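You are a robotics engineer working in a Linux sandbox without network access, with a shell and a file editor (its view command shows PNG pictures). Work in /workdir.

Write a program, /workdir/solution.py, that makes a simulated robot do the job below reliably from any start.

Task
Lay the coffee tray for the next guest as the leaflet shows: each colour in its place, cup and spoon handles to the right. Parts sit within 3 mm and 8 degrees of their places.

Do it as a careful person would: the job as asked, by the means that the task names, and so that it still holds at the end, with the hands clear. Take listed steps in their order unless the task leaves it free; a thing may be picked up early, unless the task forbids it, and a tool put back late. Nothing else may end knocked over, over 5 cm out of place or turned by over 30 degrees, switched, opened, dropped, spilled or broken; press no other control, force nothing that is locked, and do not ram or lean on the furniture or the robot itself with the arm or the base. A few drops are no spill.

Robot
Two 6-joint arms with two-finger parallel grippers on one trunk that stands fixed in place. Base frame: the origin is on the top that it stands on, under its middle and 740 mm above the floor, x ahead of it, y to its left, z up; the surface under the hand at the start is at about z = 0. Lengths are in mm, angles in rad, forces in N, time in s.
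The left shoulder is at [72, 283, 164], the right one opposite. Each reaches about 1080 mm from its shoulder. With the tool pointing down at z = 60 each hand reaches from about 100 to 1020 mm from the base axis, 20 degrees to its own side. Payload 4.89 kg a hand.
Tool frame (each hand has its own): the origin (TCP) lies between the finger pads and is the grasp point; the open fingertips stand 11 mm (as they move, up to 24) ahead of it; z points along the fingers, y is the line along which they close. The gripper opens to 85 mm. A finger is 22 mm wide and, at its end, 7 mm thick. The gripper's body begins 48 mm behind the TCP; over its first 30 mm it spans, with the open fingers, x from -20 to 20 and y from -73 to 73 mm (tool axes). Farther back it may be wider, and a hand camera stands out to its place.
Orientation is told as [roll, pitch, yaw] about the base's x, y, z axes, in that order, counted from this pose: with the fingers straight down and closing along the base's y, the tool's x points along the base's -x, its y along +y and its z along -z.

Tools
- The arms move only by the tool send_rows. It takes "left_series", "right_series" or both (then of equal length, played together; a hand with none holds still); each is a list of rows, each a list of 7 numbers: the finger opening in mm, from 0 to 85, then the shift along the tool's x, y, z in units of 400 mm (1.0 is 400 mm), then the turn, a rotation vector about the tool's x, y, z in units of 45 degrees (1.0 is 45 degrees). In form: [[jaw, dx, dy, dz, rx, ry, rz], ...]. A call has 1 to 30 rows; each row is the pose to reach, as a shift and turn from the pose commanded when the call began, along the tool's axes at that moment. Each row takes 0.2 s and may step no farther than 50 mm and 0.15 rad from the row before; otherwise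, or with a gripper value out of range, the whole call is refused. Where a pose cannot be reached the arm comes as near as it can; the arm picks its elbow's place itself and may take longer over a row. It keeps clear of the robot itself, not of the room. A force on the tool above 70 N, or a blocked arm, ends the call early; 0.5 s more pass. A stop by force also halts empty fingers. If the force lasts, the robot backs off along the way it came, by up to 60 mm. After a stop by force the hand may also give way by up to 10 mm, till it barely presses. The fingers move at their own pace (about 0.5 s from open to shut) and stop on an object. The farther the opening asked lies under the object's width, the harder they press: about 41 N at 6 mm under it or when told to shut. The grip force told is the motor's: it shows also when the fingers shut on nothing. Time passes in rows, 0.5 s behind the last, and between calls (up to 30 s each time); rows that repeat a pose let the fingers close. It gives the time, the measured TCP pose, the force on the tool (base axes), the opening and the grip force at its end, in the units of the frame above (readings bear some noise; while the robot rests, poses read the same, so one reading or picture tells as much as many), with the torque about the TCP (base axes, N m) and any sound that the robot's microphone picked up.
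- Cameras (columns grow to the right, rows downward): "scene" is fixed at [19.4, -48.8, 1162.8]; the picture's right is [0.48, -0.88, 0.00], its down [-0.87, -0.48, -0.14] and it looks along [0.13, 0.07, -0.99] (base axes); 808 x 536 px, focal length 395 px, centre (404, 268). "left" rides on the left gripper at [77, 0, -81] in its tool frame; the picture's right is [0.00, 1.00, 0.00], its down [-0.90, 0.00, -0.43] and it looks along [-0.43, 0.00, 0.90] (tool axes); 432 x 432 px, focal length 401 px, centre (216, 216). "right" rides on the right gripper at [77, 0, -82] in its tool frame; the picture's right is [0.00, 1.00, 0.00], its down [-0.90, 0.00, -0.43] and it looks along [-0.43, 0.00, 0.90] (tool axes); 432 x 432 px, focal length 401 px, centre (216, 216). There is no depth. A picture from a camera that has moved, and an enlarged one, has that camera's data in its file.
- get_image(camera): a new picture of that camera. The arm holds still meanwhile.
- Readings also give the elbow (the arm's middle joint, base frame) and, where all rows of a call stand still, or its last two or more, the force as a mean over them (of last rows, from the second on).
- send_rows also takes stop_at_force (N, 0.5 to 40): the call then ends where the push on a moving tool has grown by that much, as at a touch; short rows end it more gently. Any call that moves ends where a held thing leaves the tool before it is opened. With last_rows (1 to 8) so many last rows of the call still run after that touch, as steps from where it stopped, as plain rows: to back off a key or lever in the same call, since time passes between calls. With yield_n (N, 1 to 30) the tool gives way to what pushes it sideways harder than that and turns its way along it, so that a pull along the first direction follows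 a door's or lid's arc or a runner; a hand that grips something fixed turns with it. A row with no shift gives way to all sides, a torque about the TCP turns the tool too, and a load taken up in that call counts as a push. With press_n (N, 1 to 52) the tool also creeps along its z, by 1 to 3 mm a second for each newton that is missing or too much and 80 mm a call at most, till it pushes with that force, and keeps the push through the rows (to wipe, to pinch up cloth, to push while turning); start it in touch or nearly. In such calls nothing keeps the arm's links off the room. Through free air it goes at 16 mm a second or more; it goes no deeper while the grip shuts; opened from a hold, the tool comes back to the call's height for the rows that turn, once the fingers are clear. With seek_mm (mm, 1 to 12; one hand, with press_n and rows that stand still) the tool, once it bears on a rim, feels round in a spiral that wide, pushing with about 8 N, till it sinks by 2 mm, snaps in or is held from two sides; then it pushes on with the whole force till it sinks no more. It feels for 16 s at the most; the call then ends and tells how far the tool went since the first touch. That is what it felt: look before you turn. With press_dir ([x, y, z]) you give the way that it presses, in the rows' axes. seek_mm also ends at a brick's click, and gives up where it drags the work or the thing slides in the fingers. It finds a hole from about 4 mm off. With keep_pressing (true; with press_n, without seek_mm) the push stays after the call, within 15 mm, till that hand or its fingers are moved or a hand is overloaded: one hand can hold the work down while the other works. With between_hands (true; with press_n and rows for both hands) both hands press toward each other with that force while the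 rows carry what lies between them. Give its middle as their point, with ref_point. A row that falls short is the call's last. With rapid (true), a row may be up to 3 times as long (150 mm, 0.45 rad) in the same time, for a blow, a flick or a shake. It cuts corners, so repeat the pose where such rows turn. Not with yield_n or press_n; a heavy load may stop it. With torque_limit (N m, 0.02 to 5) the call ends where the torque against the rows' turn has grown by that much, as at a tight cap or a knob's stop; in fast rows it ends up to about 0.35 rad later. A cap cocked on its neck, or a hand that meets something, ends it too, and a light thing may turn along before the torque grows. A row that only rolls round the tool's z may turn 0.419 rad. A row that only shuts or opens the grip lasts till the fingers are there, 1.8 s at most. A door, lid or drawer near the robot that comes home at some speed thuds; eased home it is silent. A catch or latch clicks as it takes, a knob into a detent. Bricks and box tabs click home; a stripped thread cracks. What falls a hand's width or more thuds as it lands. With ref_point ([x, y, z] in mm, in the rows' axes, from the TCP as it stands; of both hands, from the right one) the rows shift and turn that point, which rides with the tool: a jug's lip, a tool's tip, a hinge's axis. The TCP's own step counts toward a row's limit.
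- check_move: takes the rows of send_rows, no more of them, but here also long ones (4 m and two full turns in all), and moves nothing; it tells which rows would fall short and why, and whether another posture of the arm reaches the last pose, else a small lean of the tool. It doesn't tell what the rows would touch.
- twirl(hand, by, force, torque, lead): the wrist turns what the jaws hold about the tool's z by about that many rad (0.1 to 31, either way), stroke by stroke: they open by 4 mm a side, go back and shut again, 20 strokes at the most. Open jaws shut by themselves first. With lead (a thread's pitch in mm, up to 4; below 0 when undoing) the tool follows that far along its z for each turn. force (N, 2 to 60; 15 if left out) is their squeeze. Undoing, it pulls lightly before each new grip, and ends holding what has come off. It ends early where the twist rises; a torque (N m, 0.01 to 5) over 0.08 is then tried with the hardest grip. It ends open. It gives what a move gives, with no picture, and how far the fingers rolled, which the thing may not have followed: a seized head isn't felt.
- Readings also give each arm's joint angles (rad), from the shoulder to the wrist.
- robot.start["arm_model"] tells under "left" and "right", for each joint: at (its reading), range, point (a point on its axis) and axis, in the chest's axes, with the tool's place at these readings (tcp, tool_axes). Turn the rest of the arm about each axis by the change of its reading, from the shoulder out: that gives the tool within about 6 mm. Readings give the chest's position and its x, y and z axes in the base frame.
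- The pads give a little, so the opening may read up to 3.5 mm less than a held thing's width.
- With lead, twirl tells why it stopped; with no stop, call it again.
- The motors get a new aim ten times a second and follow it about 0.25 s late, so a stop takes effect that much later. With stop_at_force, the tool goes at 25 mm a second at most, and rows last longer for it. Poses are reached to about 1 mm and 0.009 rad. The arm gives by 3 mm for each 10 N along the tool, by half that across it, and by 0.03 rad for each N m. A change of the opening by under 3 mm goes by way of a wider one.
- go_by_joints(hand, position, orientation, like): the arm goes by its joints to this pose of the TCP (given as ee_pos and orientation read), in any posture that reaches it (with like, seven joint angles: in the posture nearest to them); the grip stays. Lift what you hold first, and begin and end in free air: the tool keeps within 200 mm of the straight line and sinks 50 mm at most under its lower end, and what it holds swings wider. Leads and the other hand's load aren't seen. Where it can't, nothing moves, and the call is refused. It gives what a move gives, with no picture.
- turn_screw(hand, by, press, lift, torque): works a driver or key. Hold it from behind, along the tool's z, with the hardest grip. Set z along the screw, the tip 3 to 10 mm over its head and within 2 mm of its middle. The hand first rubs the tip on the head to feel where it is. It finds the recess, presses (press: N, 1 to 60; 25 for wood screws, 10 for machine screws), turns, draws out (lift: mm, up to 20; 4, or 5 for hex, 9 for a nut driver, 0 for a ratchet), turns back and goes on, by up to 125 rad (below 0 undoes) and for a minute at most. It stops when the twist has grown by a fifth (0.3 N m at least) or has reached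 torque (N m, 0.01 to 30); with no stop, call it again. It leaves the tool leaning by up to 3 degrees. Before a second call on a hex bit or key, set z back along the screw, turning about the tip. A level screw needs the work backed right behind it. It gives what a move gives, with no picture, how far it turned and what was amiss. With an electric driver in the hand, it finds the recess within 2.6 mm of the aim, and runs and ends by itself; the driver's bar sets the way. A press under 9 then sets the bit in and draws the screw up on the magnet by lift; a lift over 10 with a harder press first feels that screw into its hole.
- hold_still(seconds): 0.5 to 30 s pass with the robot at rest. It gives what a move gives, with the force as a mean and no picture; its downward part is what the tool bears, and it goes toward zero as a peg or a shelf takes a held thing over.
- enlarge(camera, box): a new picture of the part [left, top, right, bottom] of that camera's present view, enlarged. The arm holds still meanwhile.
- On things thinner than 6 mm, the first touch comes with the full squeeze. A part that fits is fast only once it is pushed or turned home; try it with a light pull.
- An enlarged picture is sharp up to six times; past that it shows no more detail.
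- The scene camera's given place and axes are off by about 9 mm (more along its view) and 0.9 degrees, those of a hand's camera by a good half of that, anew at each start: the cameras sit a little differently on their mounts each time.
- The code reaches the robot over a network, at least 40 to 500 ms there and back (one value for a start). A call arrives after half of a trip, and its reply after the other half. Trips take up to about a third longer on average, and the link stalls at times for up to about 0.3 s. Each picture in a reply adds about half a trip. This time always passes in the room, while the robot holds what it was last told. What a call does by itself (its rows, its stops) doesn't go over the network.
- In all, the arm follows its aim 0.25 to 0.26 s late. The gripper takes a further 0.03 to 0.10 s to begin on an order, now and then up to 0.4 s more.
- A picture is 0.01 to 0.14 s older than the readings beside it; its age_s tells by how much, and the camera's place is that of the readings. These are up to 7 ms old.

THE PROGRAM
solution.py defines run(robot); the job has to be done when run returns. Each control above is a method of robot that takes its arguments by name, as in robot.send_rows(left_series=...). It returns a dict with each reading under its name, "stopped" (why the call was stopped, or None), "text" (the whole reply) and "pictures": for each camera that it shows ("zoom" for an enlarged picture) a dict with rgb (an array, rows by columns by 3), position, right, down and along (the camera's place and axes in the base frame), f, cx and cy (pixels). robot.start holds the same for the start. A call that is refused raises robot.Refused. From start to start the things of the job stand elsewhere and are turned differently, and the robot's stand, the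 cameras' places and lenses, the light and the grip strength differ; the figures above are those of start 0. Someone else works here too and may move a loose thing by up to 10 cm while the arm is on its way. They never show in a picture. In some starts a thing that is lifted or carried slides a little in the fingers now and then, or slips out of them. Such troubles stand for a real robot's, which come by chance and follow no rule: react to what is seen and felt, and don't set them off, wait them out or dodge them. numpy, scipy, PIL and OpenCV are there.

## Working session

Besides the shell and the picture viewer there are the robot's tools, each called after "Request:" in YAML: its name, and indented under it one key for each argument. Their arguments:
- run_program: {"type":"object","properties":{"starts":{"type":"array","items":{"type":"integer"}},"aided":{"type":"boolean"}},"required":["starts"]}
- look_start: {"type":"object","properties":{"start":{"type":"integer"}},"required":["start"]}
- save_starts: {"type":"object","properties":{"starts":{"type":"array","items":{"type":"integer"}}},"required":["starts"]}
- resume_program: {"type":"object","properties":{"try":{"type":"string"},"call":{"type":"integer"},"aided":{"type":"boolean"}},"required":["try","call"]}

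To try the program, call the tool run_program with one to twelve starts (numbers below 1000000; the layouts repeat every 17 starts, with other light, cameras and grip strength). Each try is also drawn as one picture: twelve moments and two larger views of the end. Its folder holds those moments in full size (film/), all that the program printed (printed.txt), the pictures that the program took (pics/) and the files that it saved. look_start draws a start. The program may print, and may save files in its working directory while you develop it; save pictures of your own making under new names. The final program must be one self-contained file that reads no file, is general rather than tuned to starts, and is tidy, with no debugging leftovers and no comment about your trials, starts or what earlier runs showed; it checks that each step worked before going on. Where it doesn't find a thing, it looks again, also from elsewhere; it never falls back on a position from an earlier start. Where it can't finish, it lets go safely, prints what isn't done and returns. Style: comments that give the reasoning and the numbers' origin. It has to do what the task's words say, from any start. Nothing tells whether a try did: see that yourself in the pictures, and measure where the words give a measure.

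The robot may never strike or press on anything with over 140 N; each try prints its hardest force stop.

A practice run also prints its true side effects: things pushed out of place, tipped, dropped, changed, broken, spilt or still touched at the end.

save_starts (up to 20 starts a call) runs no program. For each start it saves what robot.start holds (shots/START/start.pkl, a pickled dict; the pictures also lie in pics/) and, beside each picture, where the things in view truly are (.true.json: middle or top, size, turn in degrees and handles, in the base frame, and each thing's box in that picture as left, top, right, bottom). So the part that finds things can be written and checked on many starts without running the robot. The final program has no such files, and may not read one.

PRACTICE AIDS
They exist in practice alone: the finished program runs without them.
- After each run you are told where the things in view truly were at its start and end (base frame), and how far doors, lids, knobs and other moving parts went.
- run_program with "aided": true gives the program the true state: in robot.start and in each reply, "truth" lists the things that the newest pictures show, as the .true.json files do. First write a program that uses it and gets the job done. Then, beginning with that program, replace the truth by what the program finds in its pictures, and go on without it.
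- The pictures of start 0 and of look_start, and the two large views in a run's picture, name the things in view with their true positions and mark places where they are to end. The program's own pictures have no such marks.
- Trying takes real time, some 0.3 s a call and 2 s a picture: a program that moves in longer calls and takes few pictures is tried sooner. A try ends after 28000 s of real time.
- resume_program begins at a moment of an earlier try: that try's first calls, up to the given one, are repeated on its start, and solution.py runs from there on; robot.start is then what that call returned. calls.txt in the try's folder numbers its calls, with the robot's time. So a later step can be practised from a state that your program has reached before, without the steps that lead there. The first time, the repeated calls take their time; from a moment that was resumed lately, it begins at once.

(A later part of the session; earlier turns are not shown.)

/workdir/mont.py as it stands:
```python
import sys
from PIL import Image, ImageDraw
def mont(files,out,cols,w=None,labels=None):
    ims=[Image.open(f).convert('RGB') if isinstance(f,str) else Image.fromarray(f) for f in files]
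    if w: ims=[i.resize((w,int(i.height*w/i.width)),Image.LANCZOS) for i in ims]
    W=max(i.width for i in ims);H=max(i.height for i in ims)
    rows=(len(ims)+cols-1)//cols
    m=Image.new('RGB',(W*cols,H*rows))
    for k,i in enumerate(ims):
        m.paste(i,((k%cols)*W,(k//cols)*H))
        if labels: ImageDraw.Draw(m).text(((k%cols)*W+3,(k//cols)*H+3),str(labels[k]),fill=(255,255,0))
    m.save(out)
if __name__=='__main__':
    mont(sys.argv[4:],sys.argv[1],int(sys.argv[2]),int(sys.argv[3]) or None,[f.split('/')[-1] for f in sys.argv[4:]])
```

Request:
run_program:
  starts: [6]
  aided: true

```text
start 6: the program crashed; ended at 0 s after 0 calls; force stops 0; side effects: none; picture: runs/003_start6/film.png
truly, at the start (base frame, mm): tea packet middle [328.0, -290.0, 38.0], turned -90.0 degrees; tea packet middle [373.0, -290.0, 38.0], turned -90.0 degrees; tea packet middle [283.0, -290.0, 38.0], turned -90.0 degrees; coffee capsule middle [309.0, -429.0, 15.0], turned 147.0 degrees; coffee capsule middle [213.0, -231.0, 15.0], turned -139.0 degrees; coffee capsule middle [134.0, 31.0, 15.0], turned -110.0 degrees; coffee capsule middle [385.0, -200.0, 15.0], turned -34.0 degrees; milk pot middle [-8.0, -160.0, 14.0], turned 101.0 degrees; milk pot middle [581.0, -216.0, 14.0], turned -65.0 degrees; sugar pot middle [428.0, 286.0, 22.0], turned -110.0 degrees; sugar pot lid middle [556.0, 364.0, 14.0], turned -155.0 degrees; espresso cup middle [321.0, 330.0, 28.0], turned 26.0 degrees; espresso cup middle [358.0, 452.0, 28.0], turned -105.0 degrees; espresso spoon middle [207.0, 313.0, 15.0], turned -90.0 degrees; espresso spoon middle [243.0, 313.0, 15.0], turned -90.0 degrees; leaflet middle [580.0, 46.0, 133.0], turned -90.0 degrees
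truly, at the end (base frame, mm): tea packet middle [328.0, -290.0, 38.0], turned -90.0 degrees; tea packet middle [373.0, -290.0, 38.0], turned -90.0 degrees; tea packet middle [283.0, -290.0, 38.0], turned -90.0 degrees; coffee capsule middle [309.0, -429.0, 15.0], turned 147.0 degrees; coffee capsule middle [213.0, -231.0, 15.0], turned -139.0 degrees; coffee capsule middle [134.0, 31.0, 15.0], turned -110.0 degrees; coffee capsule middle [385.0, -200.0, 15.0], turned -34.0 degrees; milk pot middle [-8.0, -160.0, 14.0], turned 101.0 degrees; milk pot middle [581.0, -216.0, 14.0], turned -65.0 degrees; sugar pot middle [428.0, 286.0, 22.0], turned -110.0 degrees; sugar pot lid middle [556.0, 364.0, 14.0], turned -155.0 degrees; espresso cup middle [321.0, 330.0, 28.0], turned 26.0 degrees; espresso cup middle [358.0, 452.0, 28.0], turned -105.0 degrees; espresso spoon middle [207.0, 313.0, 15.0], turned -90.0 degrees; espresso spoon middle [243.0, 313.0, 15.0], turned -90.0 degrees; leaflet middle [580.0, 46.0, 133.0], turned -90.0 degrees
 9.0, 66.0], 'yaw': -90.0, 'tilt': 0, 'foot_top_z': [5.0, 71.0]}, {'name': 'tea packet', 'centre': [373.0, -290.0, 38.0], 'size': [56.0, 9.0, 66.0], 'yaw': -90.0, 'tilt': 0, 'foot_top_z': [5.0, 71.0]}, {'name': 'tea packet', 'centre': [283.0, -290.0, 38.0], 'size': [56.0, 9.0, 66.0], 'yaw': -90.0, 'tilt': 0, 'foot_top_z': [5.0, 71.0]}, {'name': 'coffee capsule', 'centre': [309.0, -429.0, 15.0], 'size': [37.0, 37.0, 29.0], 'yaw': 147.0, 'tilt': 0, 'foot_top_z': [0.0, 29.0]}, {'name': 'coffee capsule', 'centre': [213.0, -231.0, 15.0], 'size': [37.0, 37.0, 29.0], 'yaw': -139.0, 'tilt': 0, 'foot_top_z': [0.0, 29.0]}, {'name': 'coffee capsule', 'centre': [134.0, 31.0, 15.0], 'size': [37.0, 37.0, 29.0], 'yaw': -110.0, 'tilt': 0, 'foot_top_z':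 [0.0, 29.0]}, {'name': 'coffee capsule', 'centre': [385.0, -200.0, 15.0], 'size': [37.0, 37.0, 29.0], 'yaw': -34.0, 'tilt': 0, 'foot_top_z': [0.0, 29.0]}, {'name': 'milk pot', 'centre': [-8.0, -160.0, 14.0], 'size': [38.0, 38.0, 28.0], 'yaw': 101.0, 'tilt': 0, 'foot_top_z': [0.0, 29.0]}, {'name': 'milk pot', 'centre': [581.0, -216.0, 14.0], 'size': [38.0, 38.0, 28.0], 'yaw': -65.0, 'tilt': 0, 'foot_top_z': [0.0, 29.0]}, {'name': 'sugar pot', 'centre': [428.0, 286.0, 22.0], 'size': [50.0, 50.0, 44.0], 'yaw': -110.0, 'tilt': 0, 'foot_top_z': [0.0, 44.0]}, {'name': 'sugar pot lid', 'centre': [556.0, 364.0, 14.0], 'size': [51.0, 51.0, 27.0], 'yaw': -155.0, 'tilt': 0, 'foot_top_z': [0.0, 27.0]}, {'name': 'espresso cup', 'centre': [321.0, 330.0, 28.0], 'size': [77.0, 54.0, 56.0], 'yaw': 26.0, 'tilt': 0, 'foot_top_z': [0.0, 56.0]}, {'name': 'espresso cup', 'centre': [358.0, 452.0, 28.0], 'size': [77.0, 54.0, 56.0], 'yaw': -105.0, 'tilt': 0, 'foot_top_z': [0.0, 56.0]}, {'name': 'espresso spoon', 'centre': [207.0, 313.0, 15.0], 'size': [106.0, 19.0, 6.0], 'yaw': -90.0, 'tilt': 0, 'foot_top_z': [12.0, 19.0]}, {'name': 'espresso spoon', 'centre': [243.0, 313.0, 15.0], 'size': [106.0, 19.0, 6.0], 'yaw': -90.0, 'tilt': 0, 'foot_top_z': [12.0, 19.0]}, {'name': 'leaflet', 'centre': [580.0, 46.0, 133.0], 'size': [420.0, 193.0, 265.0], 'yaw': -90.0, 'tilt': 0, 'foot_top_z': [0.0, 265.0]}]
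Traceback (most recent call last):
  File "solution.py", line 18, in run
    b=T['leaflet']['box']
      ~~~~~~~~~~~~^^^^^^^
KeyError: 'box'
```

```bash
cd /workdir; sed -i "/T={t/d;/print(robot.start\['truth'\])/d;/b=T\[/d" solution.py
```

```text
(no output)
```

Request:
run_program:
  starts: [6]
  aided: true

```text
start 6: the program ran to its end; ended at 8 s after 12 calls; force stops 0; side effects: none; picture: runs/004_start6/film.png
truly, at the start (base frame, mm): tea packet middle [328.0, -290.0, 38.0], turned -90.0 degrees; tea packet middle [373.0, -290.0, 38.0], turned -90.0 degrees; tea packet middle [283.0, -290.0, 38.0], turned -90.0 degrees; coffee capsule middle [309.0, -429.0, 15.0], turned 147.0 degrees; coffee capsule middle [213.0, -231.0, 15.0], turned -139.0 degrees; coffee capsule middle [134.0, 31.0, 15.0], turned -110.0 degrees; coffee capsule middle [385.0, -200.0, 15.0], turned -34.0 degrees; milk pot middle [-8.0, -160.0, 14.0], turned 101.0 degrees; milk pot middle [581.0, -216.0, 14.0], turned -65.0 degrees; sugar pot middle [428.0, 286.0, 22.0], turned -110.0 degrees; sugar pot lid middle [556.0, 364.0, 14.0], turned -155.0 degrees; espresso cup middle [321.0, 330.0, 28.0], turned 26.0 degrees; espresso cup middle [358.0, 452.0, 28.0], turned -105.0 degrees; espresso spoon middle [207.0, 313.0, 15.0], turned -90.0 degrees; espresso spoon middle [243.0, 313.0, 15.0], turned -90.0 degrees; leaflet middle [580.0, 46.0, 133.0], turned -90.0 degrees
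truly, at the end (base frame, mm): tea packet middle [328.0, -290.0, 38.0], turned -90.0 degrees; tea packet middle [373.0, -290.0, 38.0], turned -90.0 degrees; tea packet middle [283.0, -290.0, 38.0], turned -90.0 degrees; coffee capsule middle [309.0, -429.0, 15.0], turned 147.0 degrees; coffee capsule middle [213.0, -231.0, 15.0], turned -139.0 degrees; coffee capsule middle [134.0, 31.0, 15.0], turned -110.0 degrees; coffee capsule middle [385.0, -200.0, 15.0], turned -34.0 degrees; milk pot middle [-8.0, -160.0, 14.0], turned 101.0 degrees; milk pot middle [581.0, -216.0, 14.0], turned -65.0 degrees; sugar pot middle [428.0, 286.0, 22.0], turned -110.0 degrees; sugar pot lid middle [556.0, 364.0, 14.0], turned -155.0 degrees; espresso cup middle [321.0, 330.0, 28.0], turned 26.0 degrees; espresso cup middle [358.0, 452.0, 28.0], turned -105.0 degrees; espresso spoon middle [207.0, 313.0, 15.0], turned -90.0 degrees; espresso spoon middle [243.0, 313.0, 15.0], turned -90.0 degrees; coffee tray middle [306.0, 40.0, 19.0], turned -90.0 degrees
1.0]]
move left [380, 140, 380] 4 1.1529300212860107 [] clock: 2.9
left_ee_pos: [378.5, 141.2, 378.3]
left_orientation: [0.0, -0.005, 0.0]
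left_wrist_force: [0.2, -0.2, 0.1]
left_moment: [-0.01, -0.01, -0.02]
left_grip_width: 85.0
left_finger_force: 0.0
left_joint angles: [0.398, -0.213, 0.0, 1.681, 1.473, 1.573, 0.398]
left_elbow: [-25.0, 450.0, 579.4]
right_ee_pos: [449.2, -274.8, 380.4]
right_orientation: [0.0, 0.0, -0.001]
right_wrist_force: [-0.8, -0.7, 0.1]
right_moment: [-0.01, -0.02, 0.02]
right_grip_width: 85.3
right_finger_force: 0.1
right_joint angles: [0.028, -0.229, 0.0, 1.684, 1.457, 1.571, 0.03]
right_elbow: [-36.7, -415.9, 576.4]
left joints allow a turn about the tool's z of: [3.316, -2.618]
chest position: [-0.1, -0.1, 163.9]
chest axes: [[1.0, 0.0, 0.0], [0.0, 1.0, 0.0], [0.0, 0.0, 1.0]]
move left [400, 46, 200] 5 1.2685415744781494 [] clock: 4.5
left_ee_pos: [399.5, 47.4, 199.5]
left_orientation: [0.005, -0.496, -0.004]
left_wrist_force: [-0.1, 0.4, -0.3]
left_moment: [0.02, 0.02, -0.01]
left_grip_width: 85.0
left_finger_force: 0.1
left_joint angles: [0.717, -0.014, 0.0, 2.164, 2.534, 1.892, 0.653]
left_elbow: [50.7, 416.5, 589.2]
right_ee_pos: [449.2, -274.8, 380.4]
right_orientation: [0.0, 0.0, 0.0]
right_wrist_force: [0.4, 0.0, -0.4]
right_moment: [0.01, -0.03, 0.01]
right_grip_width: 85.3
right_finger_force: 0.1
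right_joint angles: [0.028, -0.229, 0.0, 1.686, 1.457, 1.571, 0.03]
right_elbow: [-36.7, -415.9, 576.4]
left joints allow a turn about the tool's z of: [3.665, -2.269]
chest position: [-0.1, -0.1, 163.9]
chest axes: [[1.0, 0.0, 0.0], [0.0, 1.0, 0.0], [0.0, 0.0, 1.0]]
dict_keys(['stopped', 'text', 'taken', 'truth', 'pictures']) taken
move left [330, 46, 330] 7 1.7681856155395508 [] clock: 7.2
left_ee_pos: [330.3, 43.0, 333.5]
left_orientation: [-0.011, 0.436, -0.002]
left_wrist_force: [-0.6, 0.4, -0.7]
left_moment: [-0.04, -0.03, 0.0]
left_grip_width: 85.0
left_finger_force: 0.1
left_joint angles: [0.532, 0.063, 0.0, 1.504, 1.189, 1.347, 0.489]
left_elbow: [79.3, 402.6, 588.3]
right_ee_pos: [449.2, -274.7, 380.4]
right_orientation: [0.0, 0.0, 0.0]
right_wrist_force: [-0.4, -0.2, 0.7]
right_moment: [0.0, -0.01, -0.02]
right_grip_width: 85.3
right_finger_force: 0.0
right_joint angles: [0.03, -0.229, 0.0, 1.686, 1.457, 1.571, 0.03]
right_elbow: [-36.7, -415.9, 576.4]
left joints allow a turn about the tool's z of: [3.491, -2.443]
chest position: [-0.1, -0.1, 163.9]
chest axes: [[1.0, 0.0, 0.0], [0.0, 1.0, 0.0], [0.0, 0.0, 1.0]]
```

```bash
cd /workdir; ls runs/*/ runs/004*/pics; cat runs/004*/calls.txt; cut -c1-400 runs/004*/printed.txt | head -80
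```

```text
runs/002_start1/:
pics

runs/003_start6/:
film
film.png
pics
printed.txt
solution.py

runs/004_start6/:
calls.txt
film
film.png
pics
printed.txt
solution.py

runs/004_start6/pics:
000_left.json
000_left.png
000_right.json
000_right.png
000_scene.json
000_scene.png
001_zoom.json
001_zoom.png
002_zoom.json
002_zoom.png
006_left.json
006_left.png
007_zoom.json
007_zoom.png
008_zoom.json
008_zoom.png
009_zoom.json
009_zoom.png
012_left.json
012_left.png
013_zoom.json
013_zoom.png
1 0.1 s enlarge
2 0.2 s enlarge
3 1.5 s send_rows
4 2.9 s send_rows
5 4.5 s send_rows
6 4.7 s get_image
7 4.8 s enlarge
8 5.0 s enlarge
9 5.2 s enlarge
10 7.2 s send_rows
11 7.3 s get_image
12 7.5 s enlarge
dict_keys(['stopped', 'text', '2.55 times; it has an f, cx and cy of its own', 'truth', 'pictures']) 2.55 times; it has an f, cx and cy of its own {'position': array([  46.6,   18.7, 1104.4]), 'right': array([-0.1469, -0.9892,  0.    ]), 'down': array([-0.9599,  0.1425, -0.2414]), 'along': array([ 0.2388, -0.0355, -0.9704]), 'f': 1728.6, 'cx': 580.1, 'cy': 684.0, 'age_s': 0.035} (536, 808, 3)
move right [450, -275, 380] 3 0.9255421161651611 [] clock: 1.5
left_ee_pos: [542.9, 141.6, 313.8]
left_orientation: [0.0, 0.0, 0.0]
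left_wrist_force: [0.0, 0.9, 0.4]
left_moment: [-0.01, -0.02, 0.0]
left_grip_width: 85.0
left_finger_force: 0.1
left_joint angles: [0.279, 0.119, 0.0, 1.531, 1.648, 1.571, 0.279]
left_elbow: [108.8, 399.0, 583.7]
right_ee_pos: [449.2, -274.9, 380.0]
right_orientation: [0.0, -0.004, -0.002]
right_wrist_force: [-0.3, -0.3, 0.2]
right_moment: [-0.01, -0.01, 0.02]
right_grip_width: 85.3
right_finger_force: 0.0
right_joint angles: [0.028, -0.23, 0.0, 1.689, 1.463, 1.571, 0.03]
right_elbow: [-34.1, -416.4, 578.5]
right joints allow a turn about the tool's z of: [2.967, -2.967]
chest position: [-0.1, -0.1, 163.9]
chest axes: [[1.0, 0.0, 0.0], [0.0, 1.0, 0.0], [0.0, 0.0, 1.0]]
move left [380, 140, 380] 4 1.1529300212860107 [] clock: 2.9
left_ee_pos: [378.5, 141.2, 378.3]
left_orientation: [0.0, -0.005, 0.0]
left_wrist_force: [0.2, -0.2, 0.1]
left_moment: [-0.01, -0.01, -0.02]
left_grip_width: 85.0
left_finger_force: 0.0
left_joint angles: [0.398, -0.213, 0.0, 1.681, 1.473, 1.573, 0.398]
left_elbow: [-25.0, 450.0, 579.4]
right_ee_pos: [449.2, -274.8, 380.4]
right_orientation: [0.0, 0.0, -0.001]
right_wrist_force: [-0.8, -0.7, 0.1]
right_moment: [-0.01, -0.02, 0.02]
right_grip_width: 85.3
right_finger_force: 0.1
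right_joint angles: [0.028, -0.229, 0.0, 1.684, 1.457, 1.571, 0.03]
right_elbow: [-36.7, -415.9, 576.4]
left joints allow a turn about the tool's z of: [3.316, -2.618]
chest position: [-0.1, -0.1, 163.9]
chest axes: [[1.0, 0.0, 0.0], [0.0, 1.0, 0.0], [0.0, 0.0, 1.0]]
move left [400, 46, 200] 5 1.2685415744781494 [] clock: 4.5
left_ee_pos: [399.5, 47.4, 199.5]
left_orientation: [0.005, -0.496, -0.004]
left_wrist_force: [-0.1, 0.4, -0.3]
left_moment: [0.02, 0.02, -0.01]
left_grip_width: 85.0
left_finger_force: 0.1
left_joint angles: [0.717, -0.014, 0.0, 2.164, 2.534, 1.892, 0.653]
left_elbow: [50.7, 416.5, 589.2]
right_ee_pos: [449.2, -274.8, 380.4]
right_orientation: [0.0, 0.0, 0.0]
right_wrist_force: [0.4, 0.0, -0.4]
right_moment: [0.01, -0.03, 0.01]
right_grip_width: 85.3
right_finger_force: 0.1
right_joint angles: [0.028, -0.229, 0.0, 1.686, 1.457, 1.571, 0.03]
right_elbow: [-36.7, -415.9, 576.4]
left joints allow a turn about the tool's z of: [3.665, -2.269]
chest position: [-0.1, -0.1, 163.9]
chest axes: [[1.0, 0.0, 0.0], [0.0, 1.0, 0.0], [0.0, 0.0, 1.0]]
dict_keys(['stopped', 'text', 'taken', 'truth', 'pictures']) taken
move left [330, 46, 330] 7 1.7681856155395508 [] clock: 7.2
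left_ee_pos: [330.3, 43.0, 333.5]
left_orientation: [-0.011, 0.436, -0.002]
left_wrist_force: [-0.6, 0.4, -0.7]
left_moment: [-0.04, -0.03, 0.0]
left_grip_width: 85.0
left_finger_force: 0.1
left_joint angles: [0.532, 0.063, 0.0, 1.504, 1.189, 1.347, 0.489]
left_elbow: [79.3, 402.6, 588.3]
right_ee_pos: [449.2, -274.7, 380.4]
right_orientation: [0.0, 0.0, 0.0]
right_wrist_force: [-0.4, -0.2, 0.7]
right_moment: [0.0, -0.01, -0.02]
right_grip_width: 85.3
right_finger_force: 0.0
right_joint angles: [0.03, -0.229, 0.0, 1.686, 1.457, 1.571, 0.03]
right_elbow: [-36.7, -415.9, 576.4]
left joints allow a turn about the tool's z of: [3.491, -2.443]
```

View /workdir/runs/004_start6/pics/001_zoom.png

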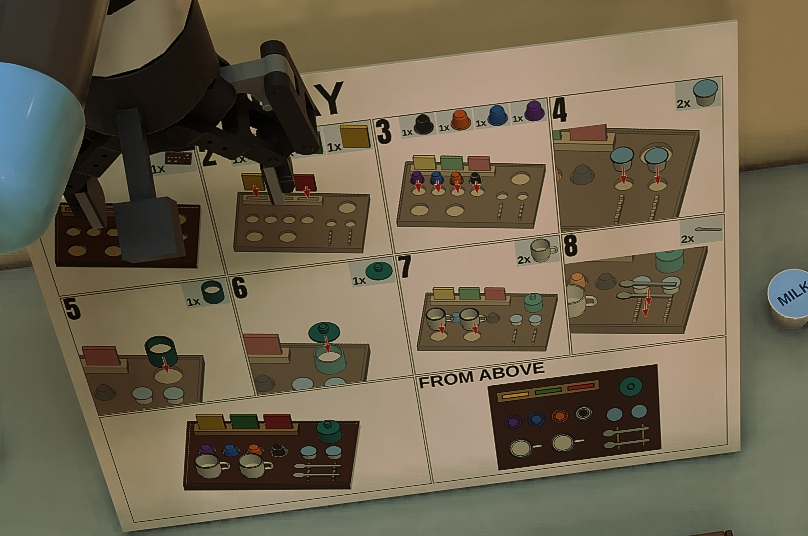

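View /workdir/runs/004_start6/pics/002_zoom.png

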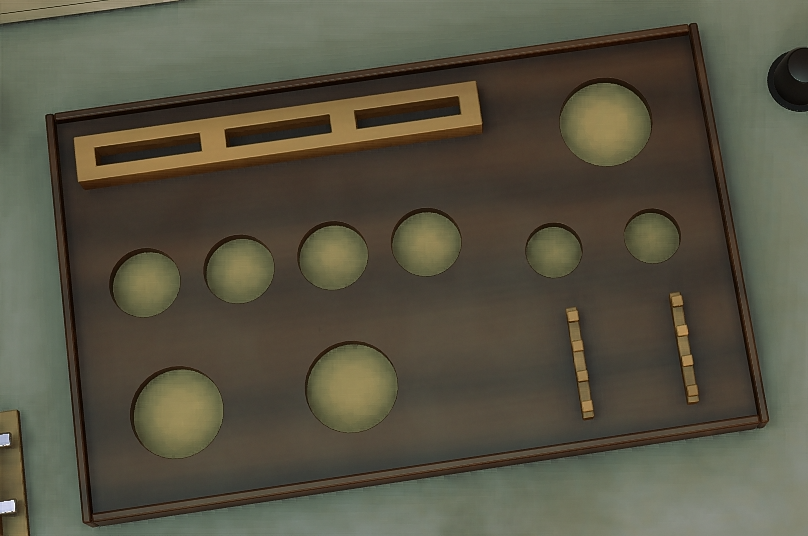

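```bash
cd /workdir; python3 -c "
from mont import mont
from PIL import Image
import numpy as np
mont([np.array(Image.open('runs/004_start6/pics/'+f+'.png').convert('RGB'))[::-1,::-1].copy() for f in ['006_left','007_zoom','008_zoom','009_zoom','012_left','013_zoom']],'v/a.png',3,600)
print(Image.open('runs/004_start6/pics/007_zoom.png').size)
"; cat runs/004_start6/pics/007_zoom.json
```

```text
(432, 432)
{"position": [292.9, 47.1, 233.6], "right": [0.0015, 1.0, 0.0028], "down": [0.5876, -0.0032, 0.8091], "along": [0.8091, 0.0004, -0.5877], "f": 801.8, "cx": 432.0, "cy": 432.0, "age_s": 0.028}
```

View /workdir/v/a.png

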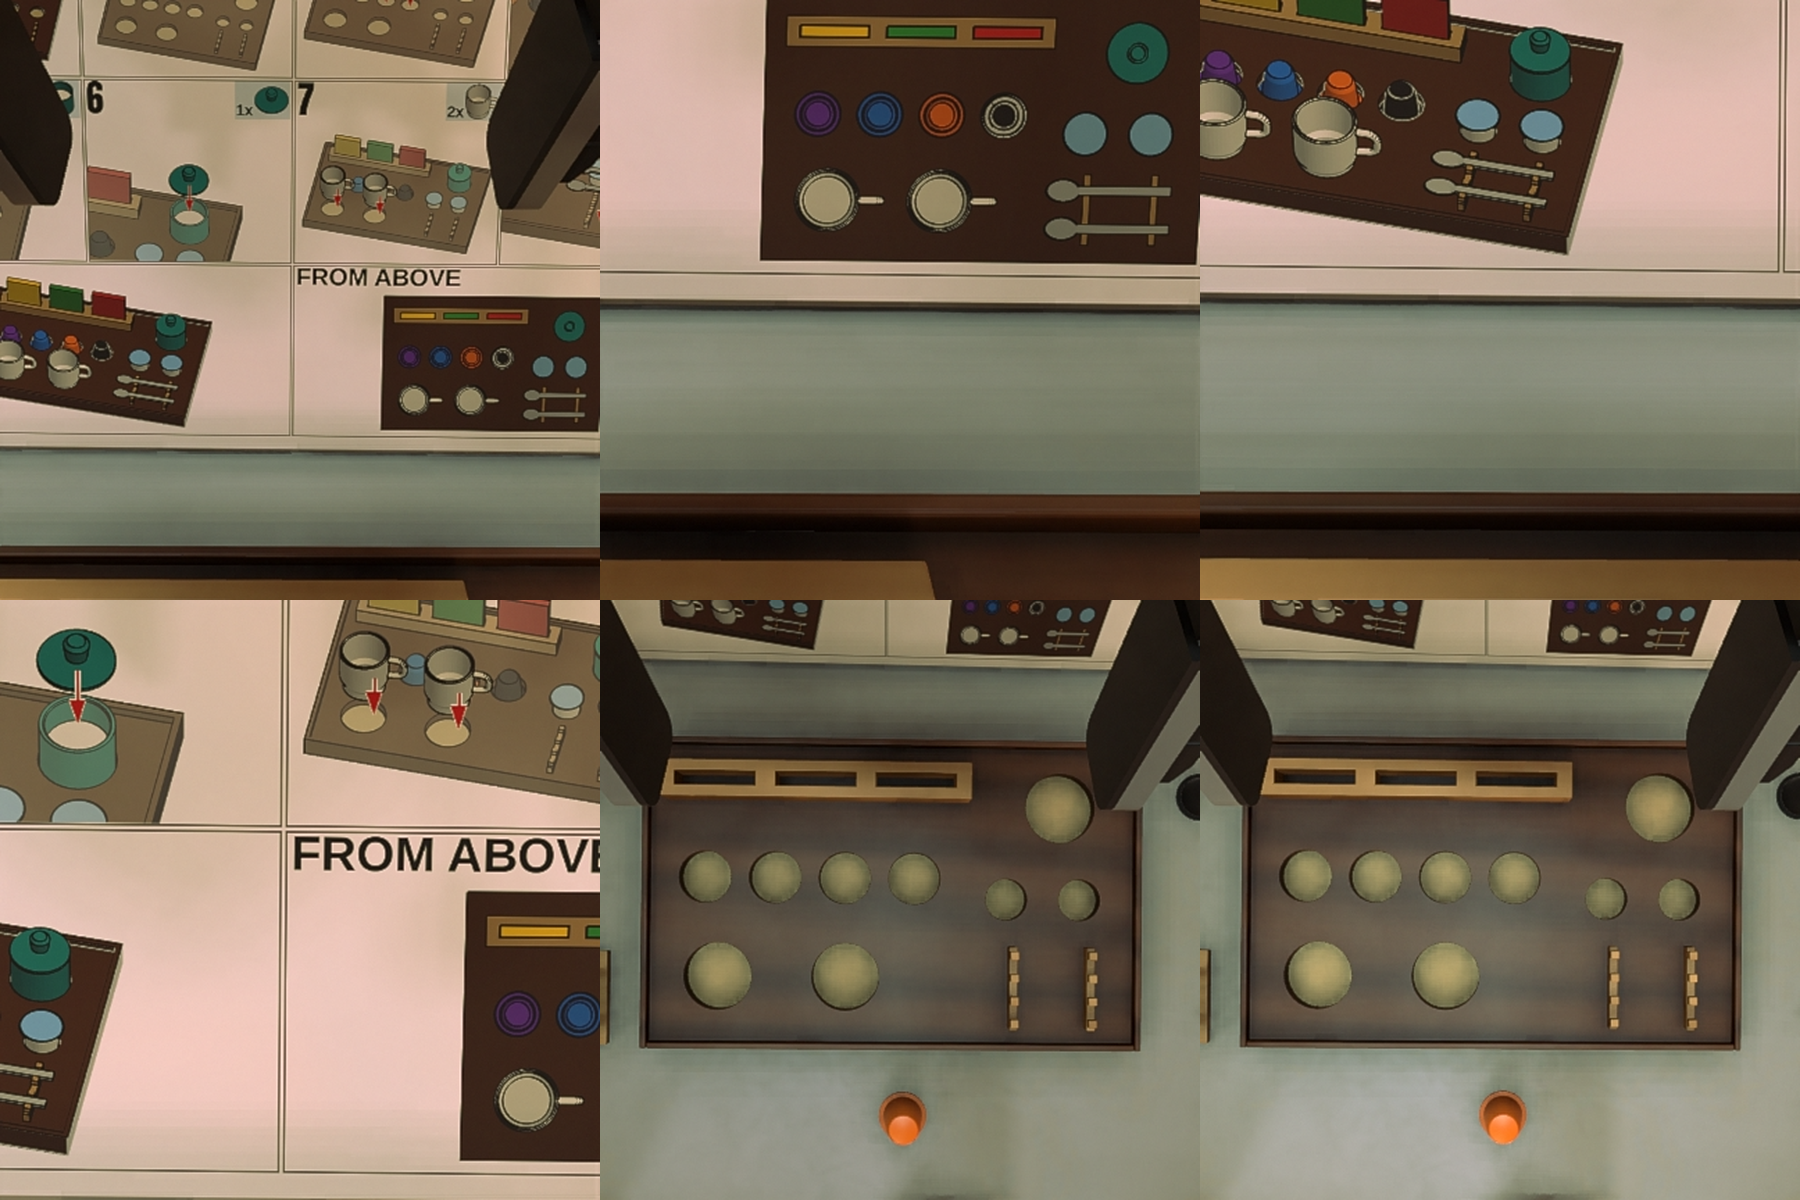

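View /workdir/runs/004_start6/film.png

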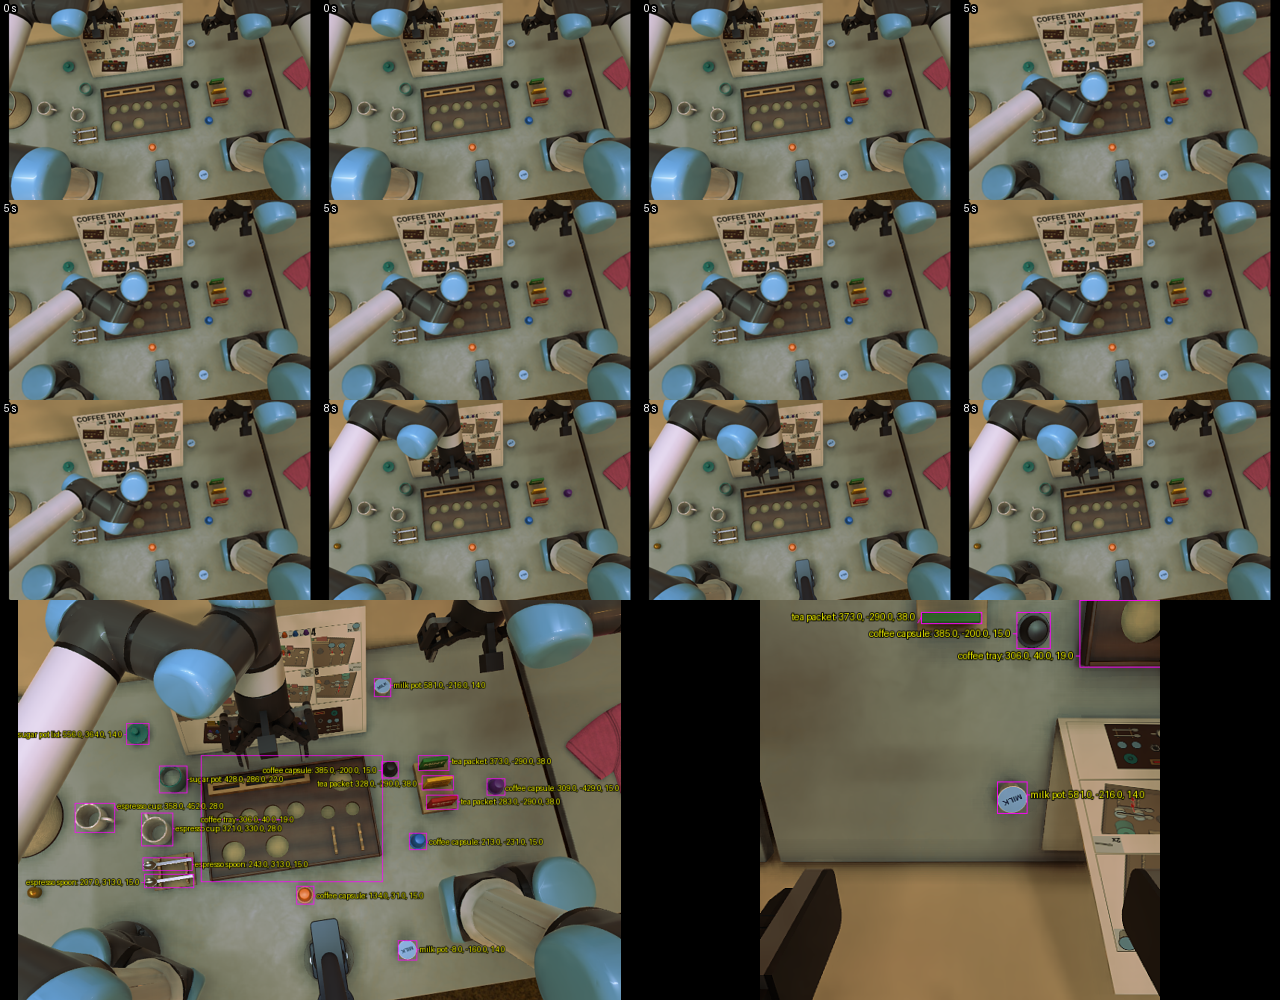

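```bash
cd /workdir; cat > xlib.py <<'E'
import numpy as np, time, pickle
from scipy.spatial.transform import Rotation as Rot
R0=np.diag([-1.,1,-1])
def rot(rpy): return Rot.from_euler('xyz',rpy).as_matrix()@R0
class X:
    def __init__(s,robot):
        s.robot=robot; s.r=robot.start; s.log=[]; s.jaw={'left':85,'right':85}
    def pose(s,h): return np.r_[s.r[h+'_ee_pos'],s.r[h+'_orientation']]
    def rows(s,h,q,step=45):
        q0=s.pose(h); q=np.array(q,float); Ra=rot(q0[3:])
        n=int(max(np.ceil(np.linalg.norm(q[:3]-q0[:3])/step),np.ceil(np.linalg.norm(q[3:]-q0[3:])/0.14),1))
        out=[]
        for k in range(1,n+1):
            qq=q0+(q-q0)*k/n
            out.append([s.jaw[h],*(Ra.T@(qq[:3]-q0[:3])/400),*(Rot.from_matrix(Ra.T@rot(qq[3:])).as_rotvec()/(np.pi/4))])
        return out
    def move(s,h,q,jaw=None,step=45,**k):
        if jaw is not None: s.jaw[h]=jaw
        rows=s.rows(h,q,step)
        if len(rows)>20:
            s.move(h,(s.pose(h)+np.array(q))/2,step=step,**k); return s.move(h,q,step=step,**k)
        s.r=s.robot.send_rows(**{h+'_series':rows+[rows[-1]]*2},**k)
        if s.r['stopped']: print('stopped',s.r['stopped'])
        return s.r
    def pic(s,h,tag,box=None):
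        r=s.robot.get_image(camera=h) if box is None else s.robot.enlarge(camera=h,box=box)
        p=dict(list(r['pictures'].values())[0]); p.update(tag=tag,hand=h,pose=s.pose(h) if h!='scene' else None,truth=r.get('truth'))
        s.log.append(p); return p
    def aim(s,h,target,dist,yaw,lean):
        # camera axis through target; lean = angle of camera axis from vertical (towards tool front)
        pitch=0.444-lean
        R=rot([0,pitch,yaw]); along=R@np.array([-0.43,0,0.903])
        cam=np.array(target)-dist*along
        return np.r_[cam-R@np.array([77,0,-81.]),0,pitch,yaw]
    def save(s): pickle.dump(s.log,open('log.pkl','wb'))
E
cat > x2.py <<'E'
def run(robot):
    x=X(robot)
    x.move('right',[450,-275,380,0,0,0]); x.move('right',[350,-600,380,0,0,0])
    x.move('left',[400,140,380,0,0,0])
    T=[306,40,10]
    for yaw,lean,d in [(0,0,430),(0,0.44,400),(0.0,0.7,380),(-0.8,0.3,400),(-1.57,0.44,400),(-2.4,0.3,400),(-1.57,0.2,330),(0,0.2,320),(0.8,0.44,380),(1.57,0.44,380),(0.8,0.2,330)]:
        x.move('left',x.aim('left',T,d,yaw,lean)); x.pic('left','cal')
    for nm,t in [('slot',[394,160,37]),('slot2',[394,20,37]),('rail',[250,-85,15]),('hole',[326,100,10])]:
        for yaw,lean in [(0,0.2),(0,0.6),(-1.4,0.6)]:
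            x.move('left',x.aim('left',t,240,yaw,lean)); x.pic('left',nm,[108,108,324,324])
    x.move('left',[350,250,250,0,0,0])
    for nm,t in [('spoon',[225,313,15]),('cup',[321,330,28]),('cup2',[358,452,28]),('pot',[428,286,22]),('lid',[556,364,14])]:
        for yaw,lean in ([(0,0.1),(0,0.44),(1.5,1.0)] if nm!='spoon' else [(0,0.1),(1.5,0.44),(1.5,0.9),(2.7,0.9)]):
            x.move('left',x.aim('left',t,260,yaw,lean)); x.pic('left',nm,[136,136,296,296] if nm!='spoon' else [96,96,336,336])
        x.move('left',np.r_[x.pose('left')[:2],250,0,0,0])
    x.move('left',[350,600,380,0,0,0])
    x.move('right',[380,-200,300,0,0,0])
    for yaw,lean,d in [(0,0,430),(0,0.44,400),(0.8,0.3,400),(1.57,0.44,400),(2.4,0.3,400),(1.57,0.2,330),(0,0.2,320),(-0.8,0.44,380),(-1.57,0.44,380),(0,0.44,330)]:
        x.move('right',x.aim('right',T,d,yaw,lean)); x.pic('right','cal')
    for nm,t in [('orange',[134,31,15]),('black',[385,-200,15]),('rack',[328,-290,40]),('purple',[309,-429,15]),('milk',[581,-216,14])]:
        for yaw,lean in [(0,0.44),(0.5,1.05)] if nm!='orange' else [(1.5,0.1),(1.5,0.44),(1.5,1.05)]:
            if nm in('purple','rack') and lean>1: yaw=-1.5
            x.move('right',x.aim('right',t,280,yaw,lean)); x.pic('right',nm,[166,166,266,266] if nm!='rack' else [96,96,336,336])
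        x.move('right',np.r_[x.pose('right')[:2],250,0,0,0])
    x.save()
E
cat xlib.py x2.py > solution.py
```

```text
(no output)
```

Request:
run_program:
  starts: [6]
  aided: true

```text
start 6: the program ran to its end; ended at 201 s after 136 calls; force stops 0; side effects: none; picture: runs/005_start6/film.png
truly, at the start (base frame, mm): tea packet middle [328.0, -290.0, 38.0], turned -90.0 degrees; tea packet middle [373.0, -290.0, 38.0], turned -90.0 degrees; tea packet middle [283.0, -290.0, 38.0], turned -90.0 degrees; coffee capsule middle [309.0, -429.0, 15.0], turned 147.0 degrees; coffee capsule middle [213.0, -231.0, 15.0], turned -139.0 degrees; coffee capsule middle [134.0, 31.0, 15.0], turned -110.0 degrees; coffee capsule middle [385.0, -200.0, 15.0], turned -34.0 degrees; milk pot middle [-8.0, -160.0, 14.0], turned 101.0 degrees; milk pot middle [581.0, -216.0, 14.0], turned -65.0 degrees; sugar pot middle [428.0, 286.0, 22.0], turned -110.0 degrees; sugar pot lid middle [556.0, 364.0, 14.0], turned -155.0 degrees; espresso cup middle [321.0, 330.0, 28.0], turned 26.0 degrees; espresso cup middle [358.0, 452.0, 28.0], turned -105.0 degrees; espresso spoon middle [207.0, 313.0, 15.0], turned -90.0 degrees; espresso spoon middle [243.0, 313.0, 15.0], turned -90.0 degrees; leaflet middle [580.0, 46.0, 133.0], turned -90.0 degrees
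truly, at the end (base frame, mm): tea packet middle [328.0, -290.0, 38.0], turned -90.0 degrees; tea packet middle [373.0, -290.0, 38.0], turned -90.0 degrees; tea packet middle [283.0, -290.0, 38.0], turned -90.0 degrees; coffee capsule middle [309.0, -429.0, 15.0], turned 147.0 degrees; coffee capsule middle [213.0, -231.0, 15.0], turned -139.0 degrees; coffee capsule middle [134.0, 31.0, 15.0], turned -110.0 degrees; coffee capsule middle [385.0, -200.0, 15.0], turned -34.0 degrees; milk pot middle [-8.0, -160.0, 14.0], turned 101.0 degrees; milk pot middle [581.0, -219.0, 14.0], turned -65.0 degrees; sugar pot middle [428.0, 286.0, 22.0], turned -110.0 degrees; sugar pot lid middle [556.0, 364.0, 14.0], turned -155.0 degrees; espresso cup middle [321.0, 330.0, 28.0], turned 26.0 degrees; espresso cup middle [358.0, 452.0, 28.0], turned -105.0 degrees; espresso spoon middle [207.0, 313.0, 15.0], turned -90.0 degrees; espresso spoon middle [243.0, 313.0, 15.0], turned -90.0 degrees; lamp shade middle [388.0, 625.0, 54.0], turned -90.0 degrees
stopped stopped in row 8 (left hand): the arm was blocked (hand on something outside); the commanded pose is now the measured one
```

```bash
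cd /workdir; ls runs/005*/
```

```text
calls.txt
film
film.png
log.pkl
pics
printed.txt
solution.py
```

```bash
cd /workdir; python3 -c "
from mont import mont
import pickle,numpy as np
L=pickle.load(open('runs/005_start6/log.pkl','rb'))
c=[p for p in L if p['tag']=='cal']
mont([p['rgb'] for p in c],'v/a.png',7,280)
o=[(i,p) for i,p in enumerate(L) if p['tag']!='cal']
mont([p['rgb'][::-1,::-1].copy() for i,p in o[:12]],'v/b.png',4,432,[f'{i} '+p['tag'] for i,p in o[:12]])
mont([p['rgb'][::-1,::-1].copy() for i,p in o[12:28]],'v/c.png',4,432,[f'{i} '+p['tag'] for i,p in o[12:28]])
mont([p['rgb'][::-1,::-1].copy() for i,p in o[28:]],'v/d.png',4,432,[f'{i} '+p['tag'] for i,p in o[28:]])
"
```

```text
(no output)
```

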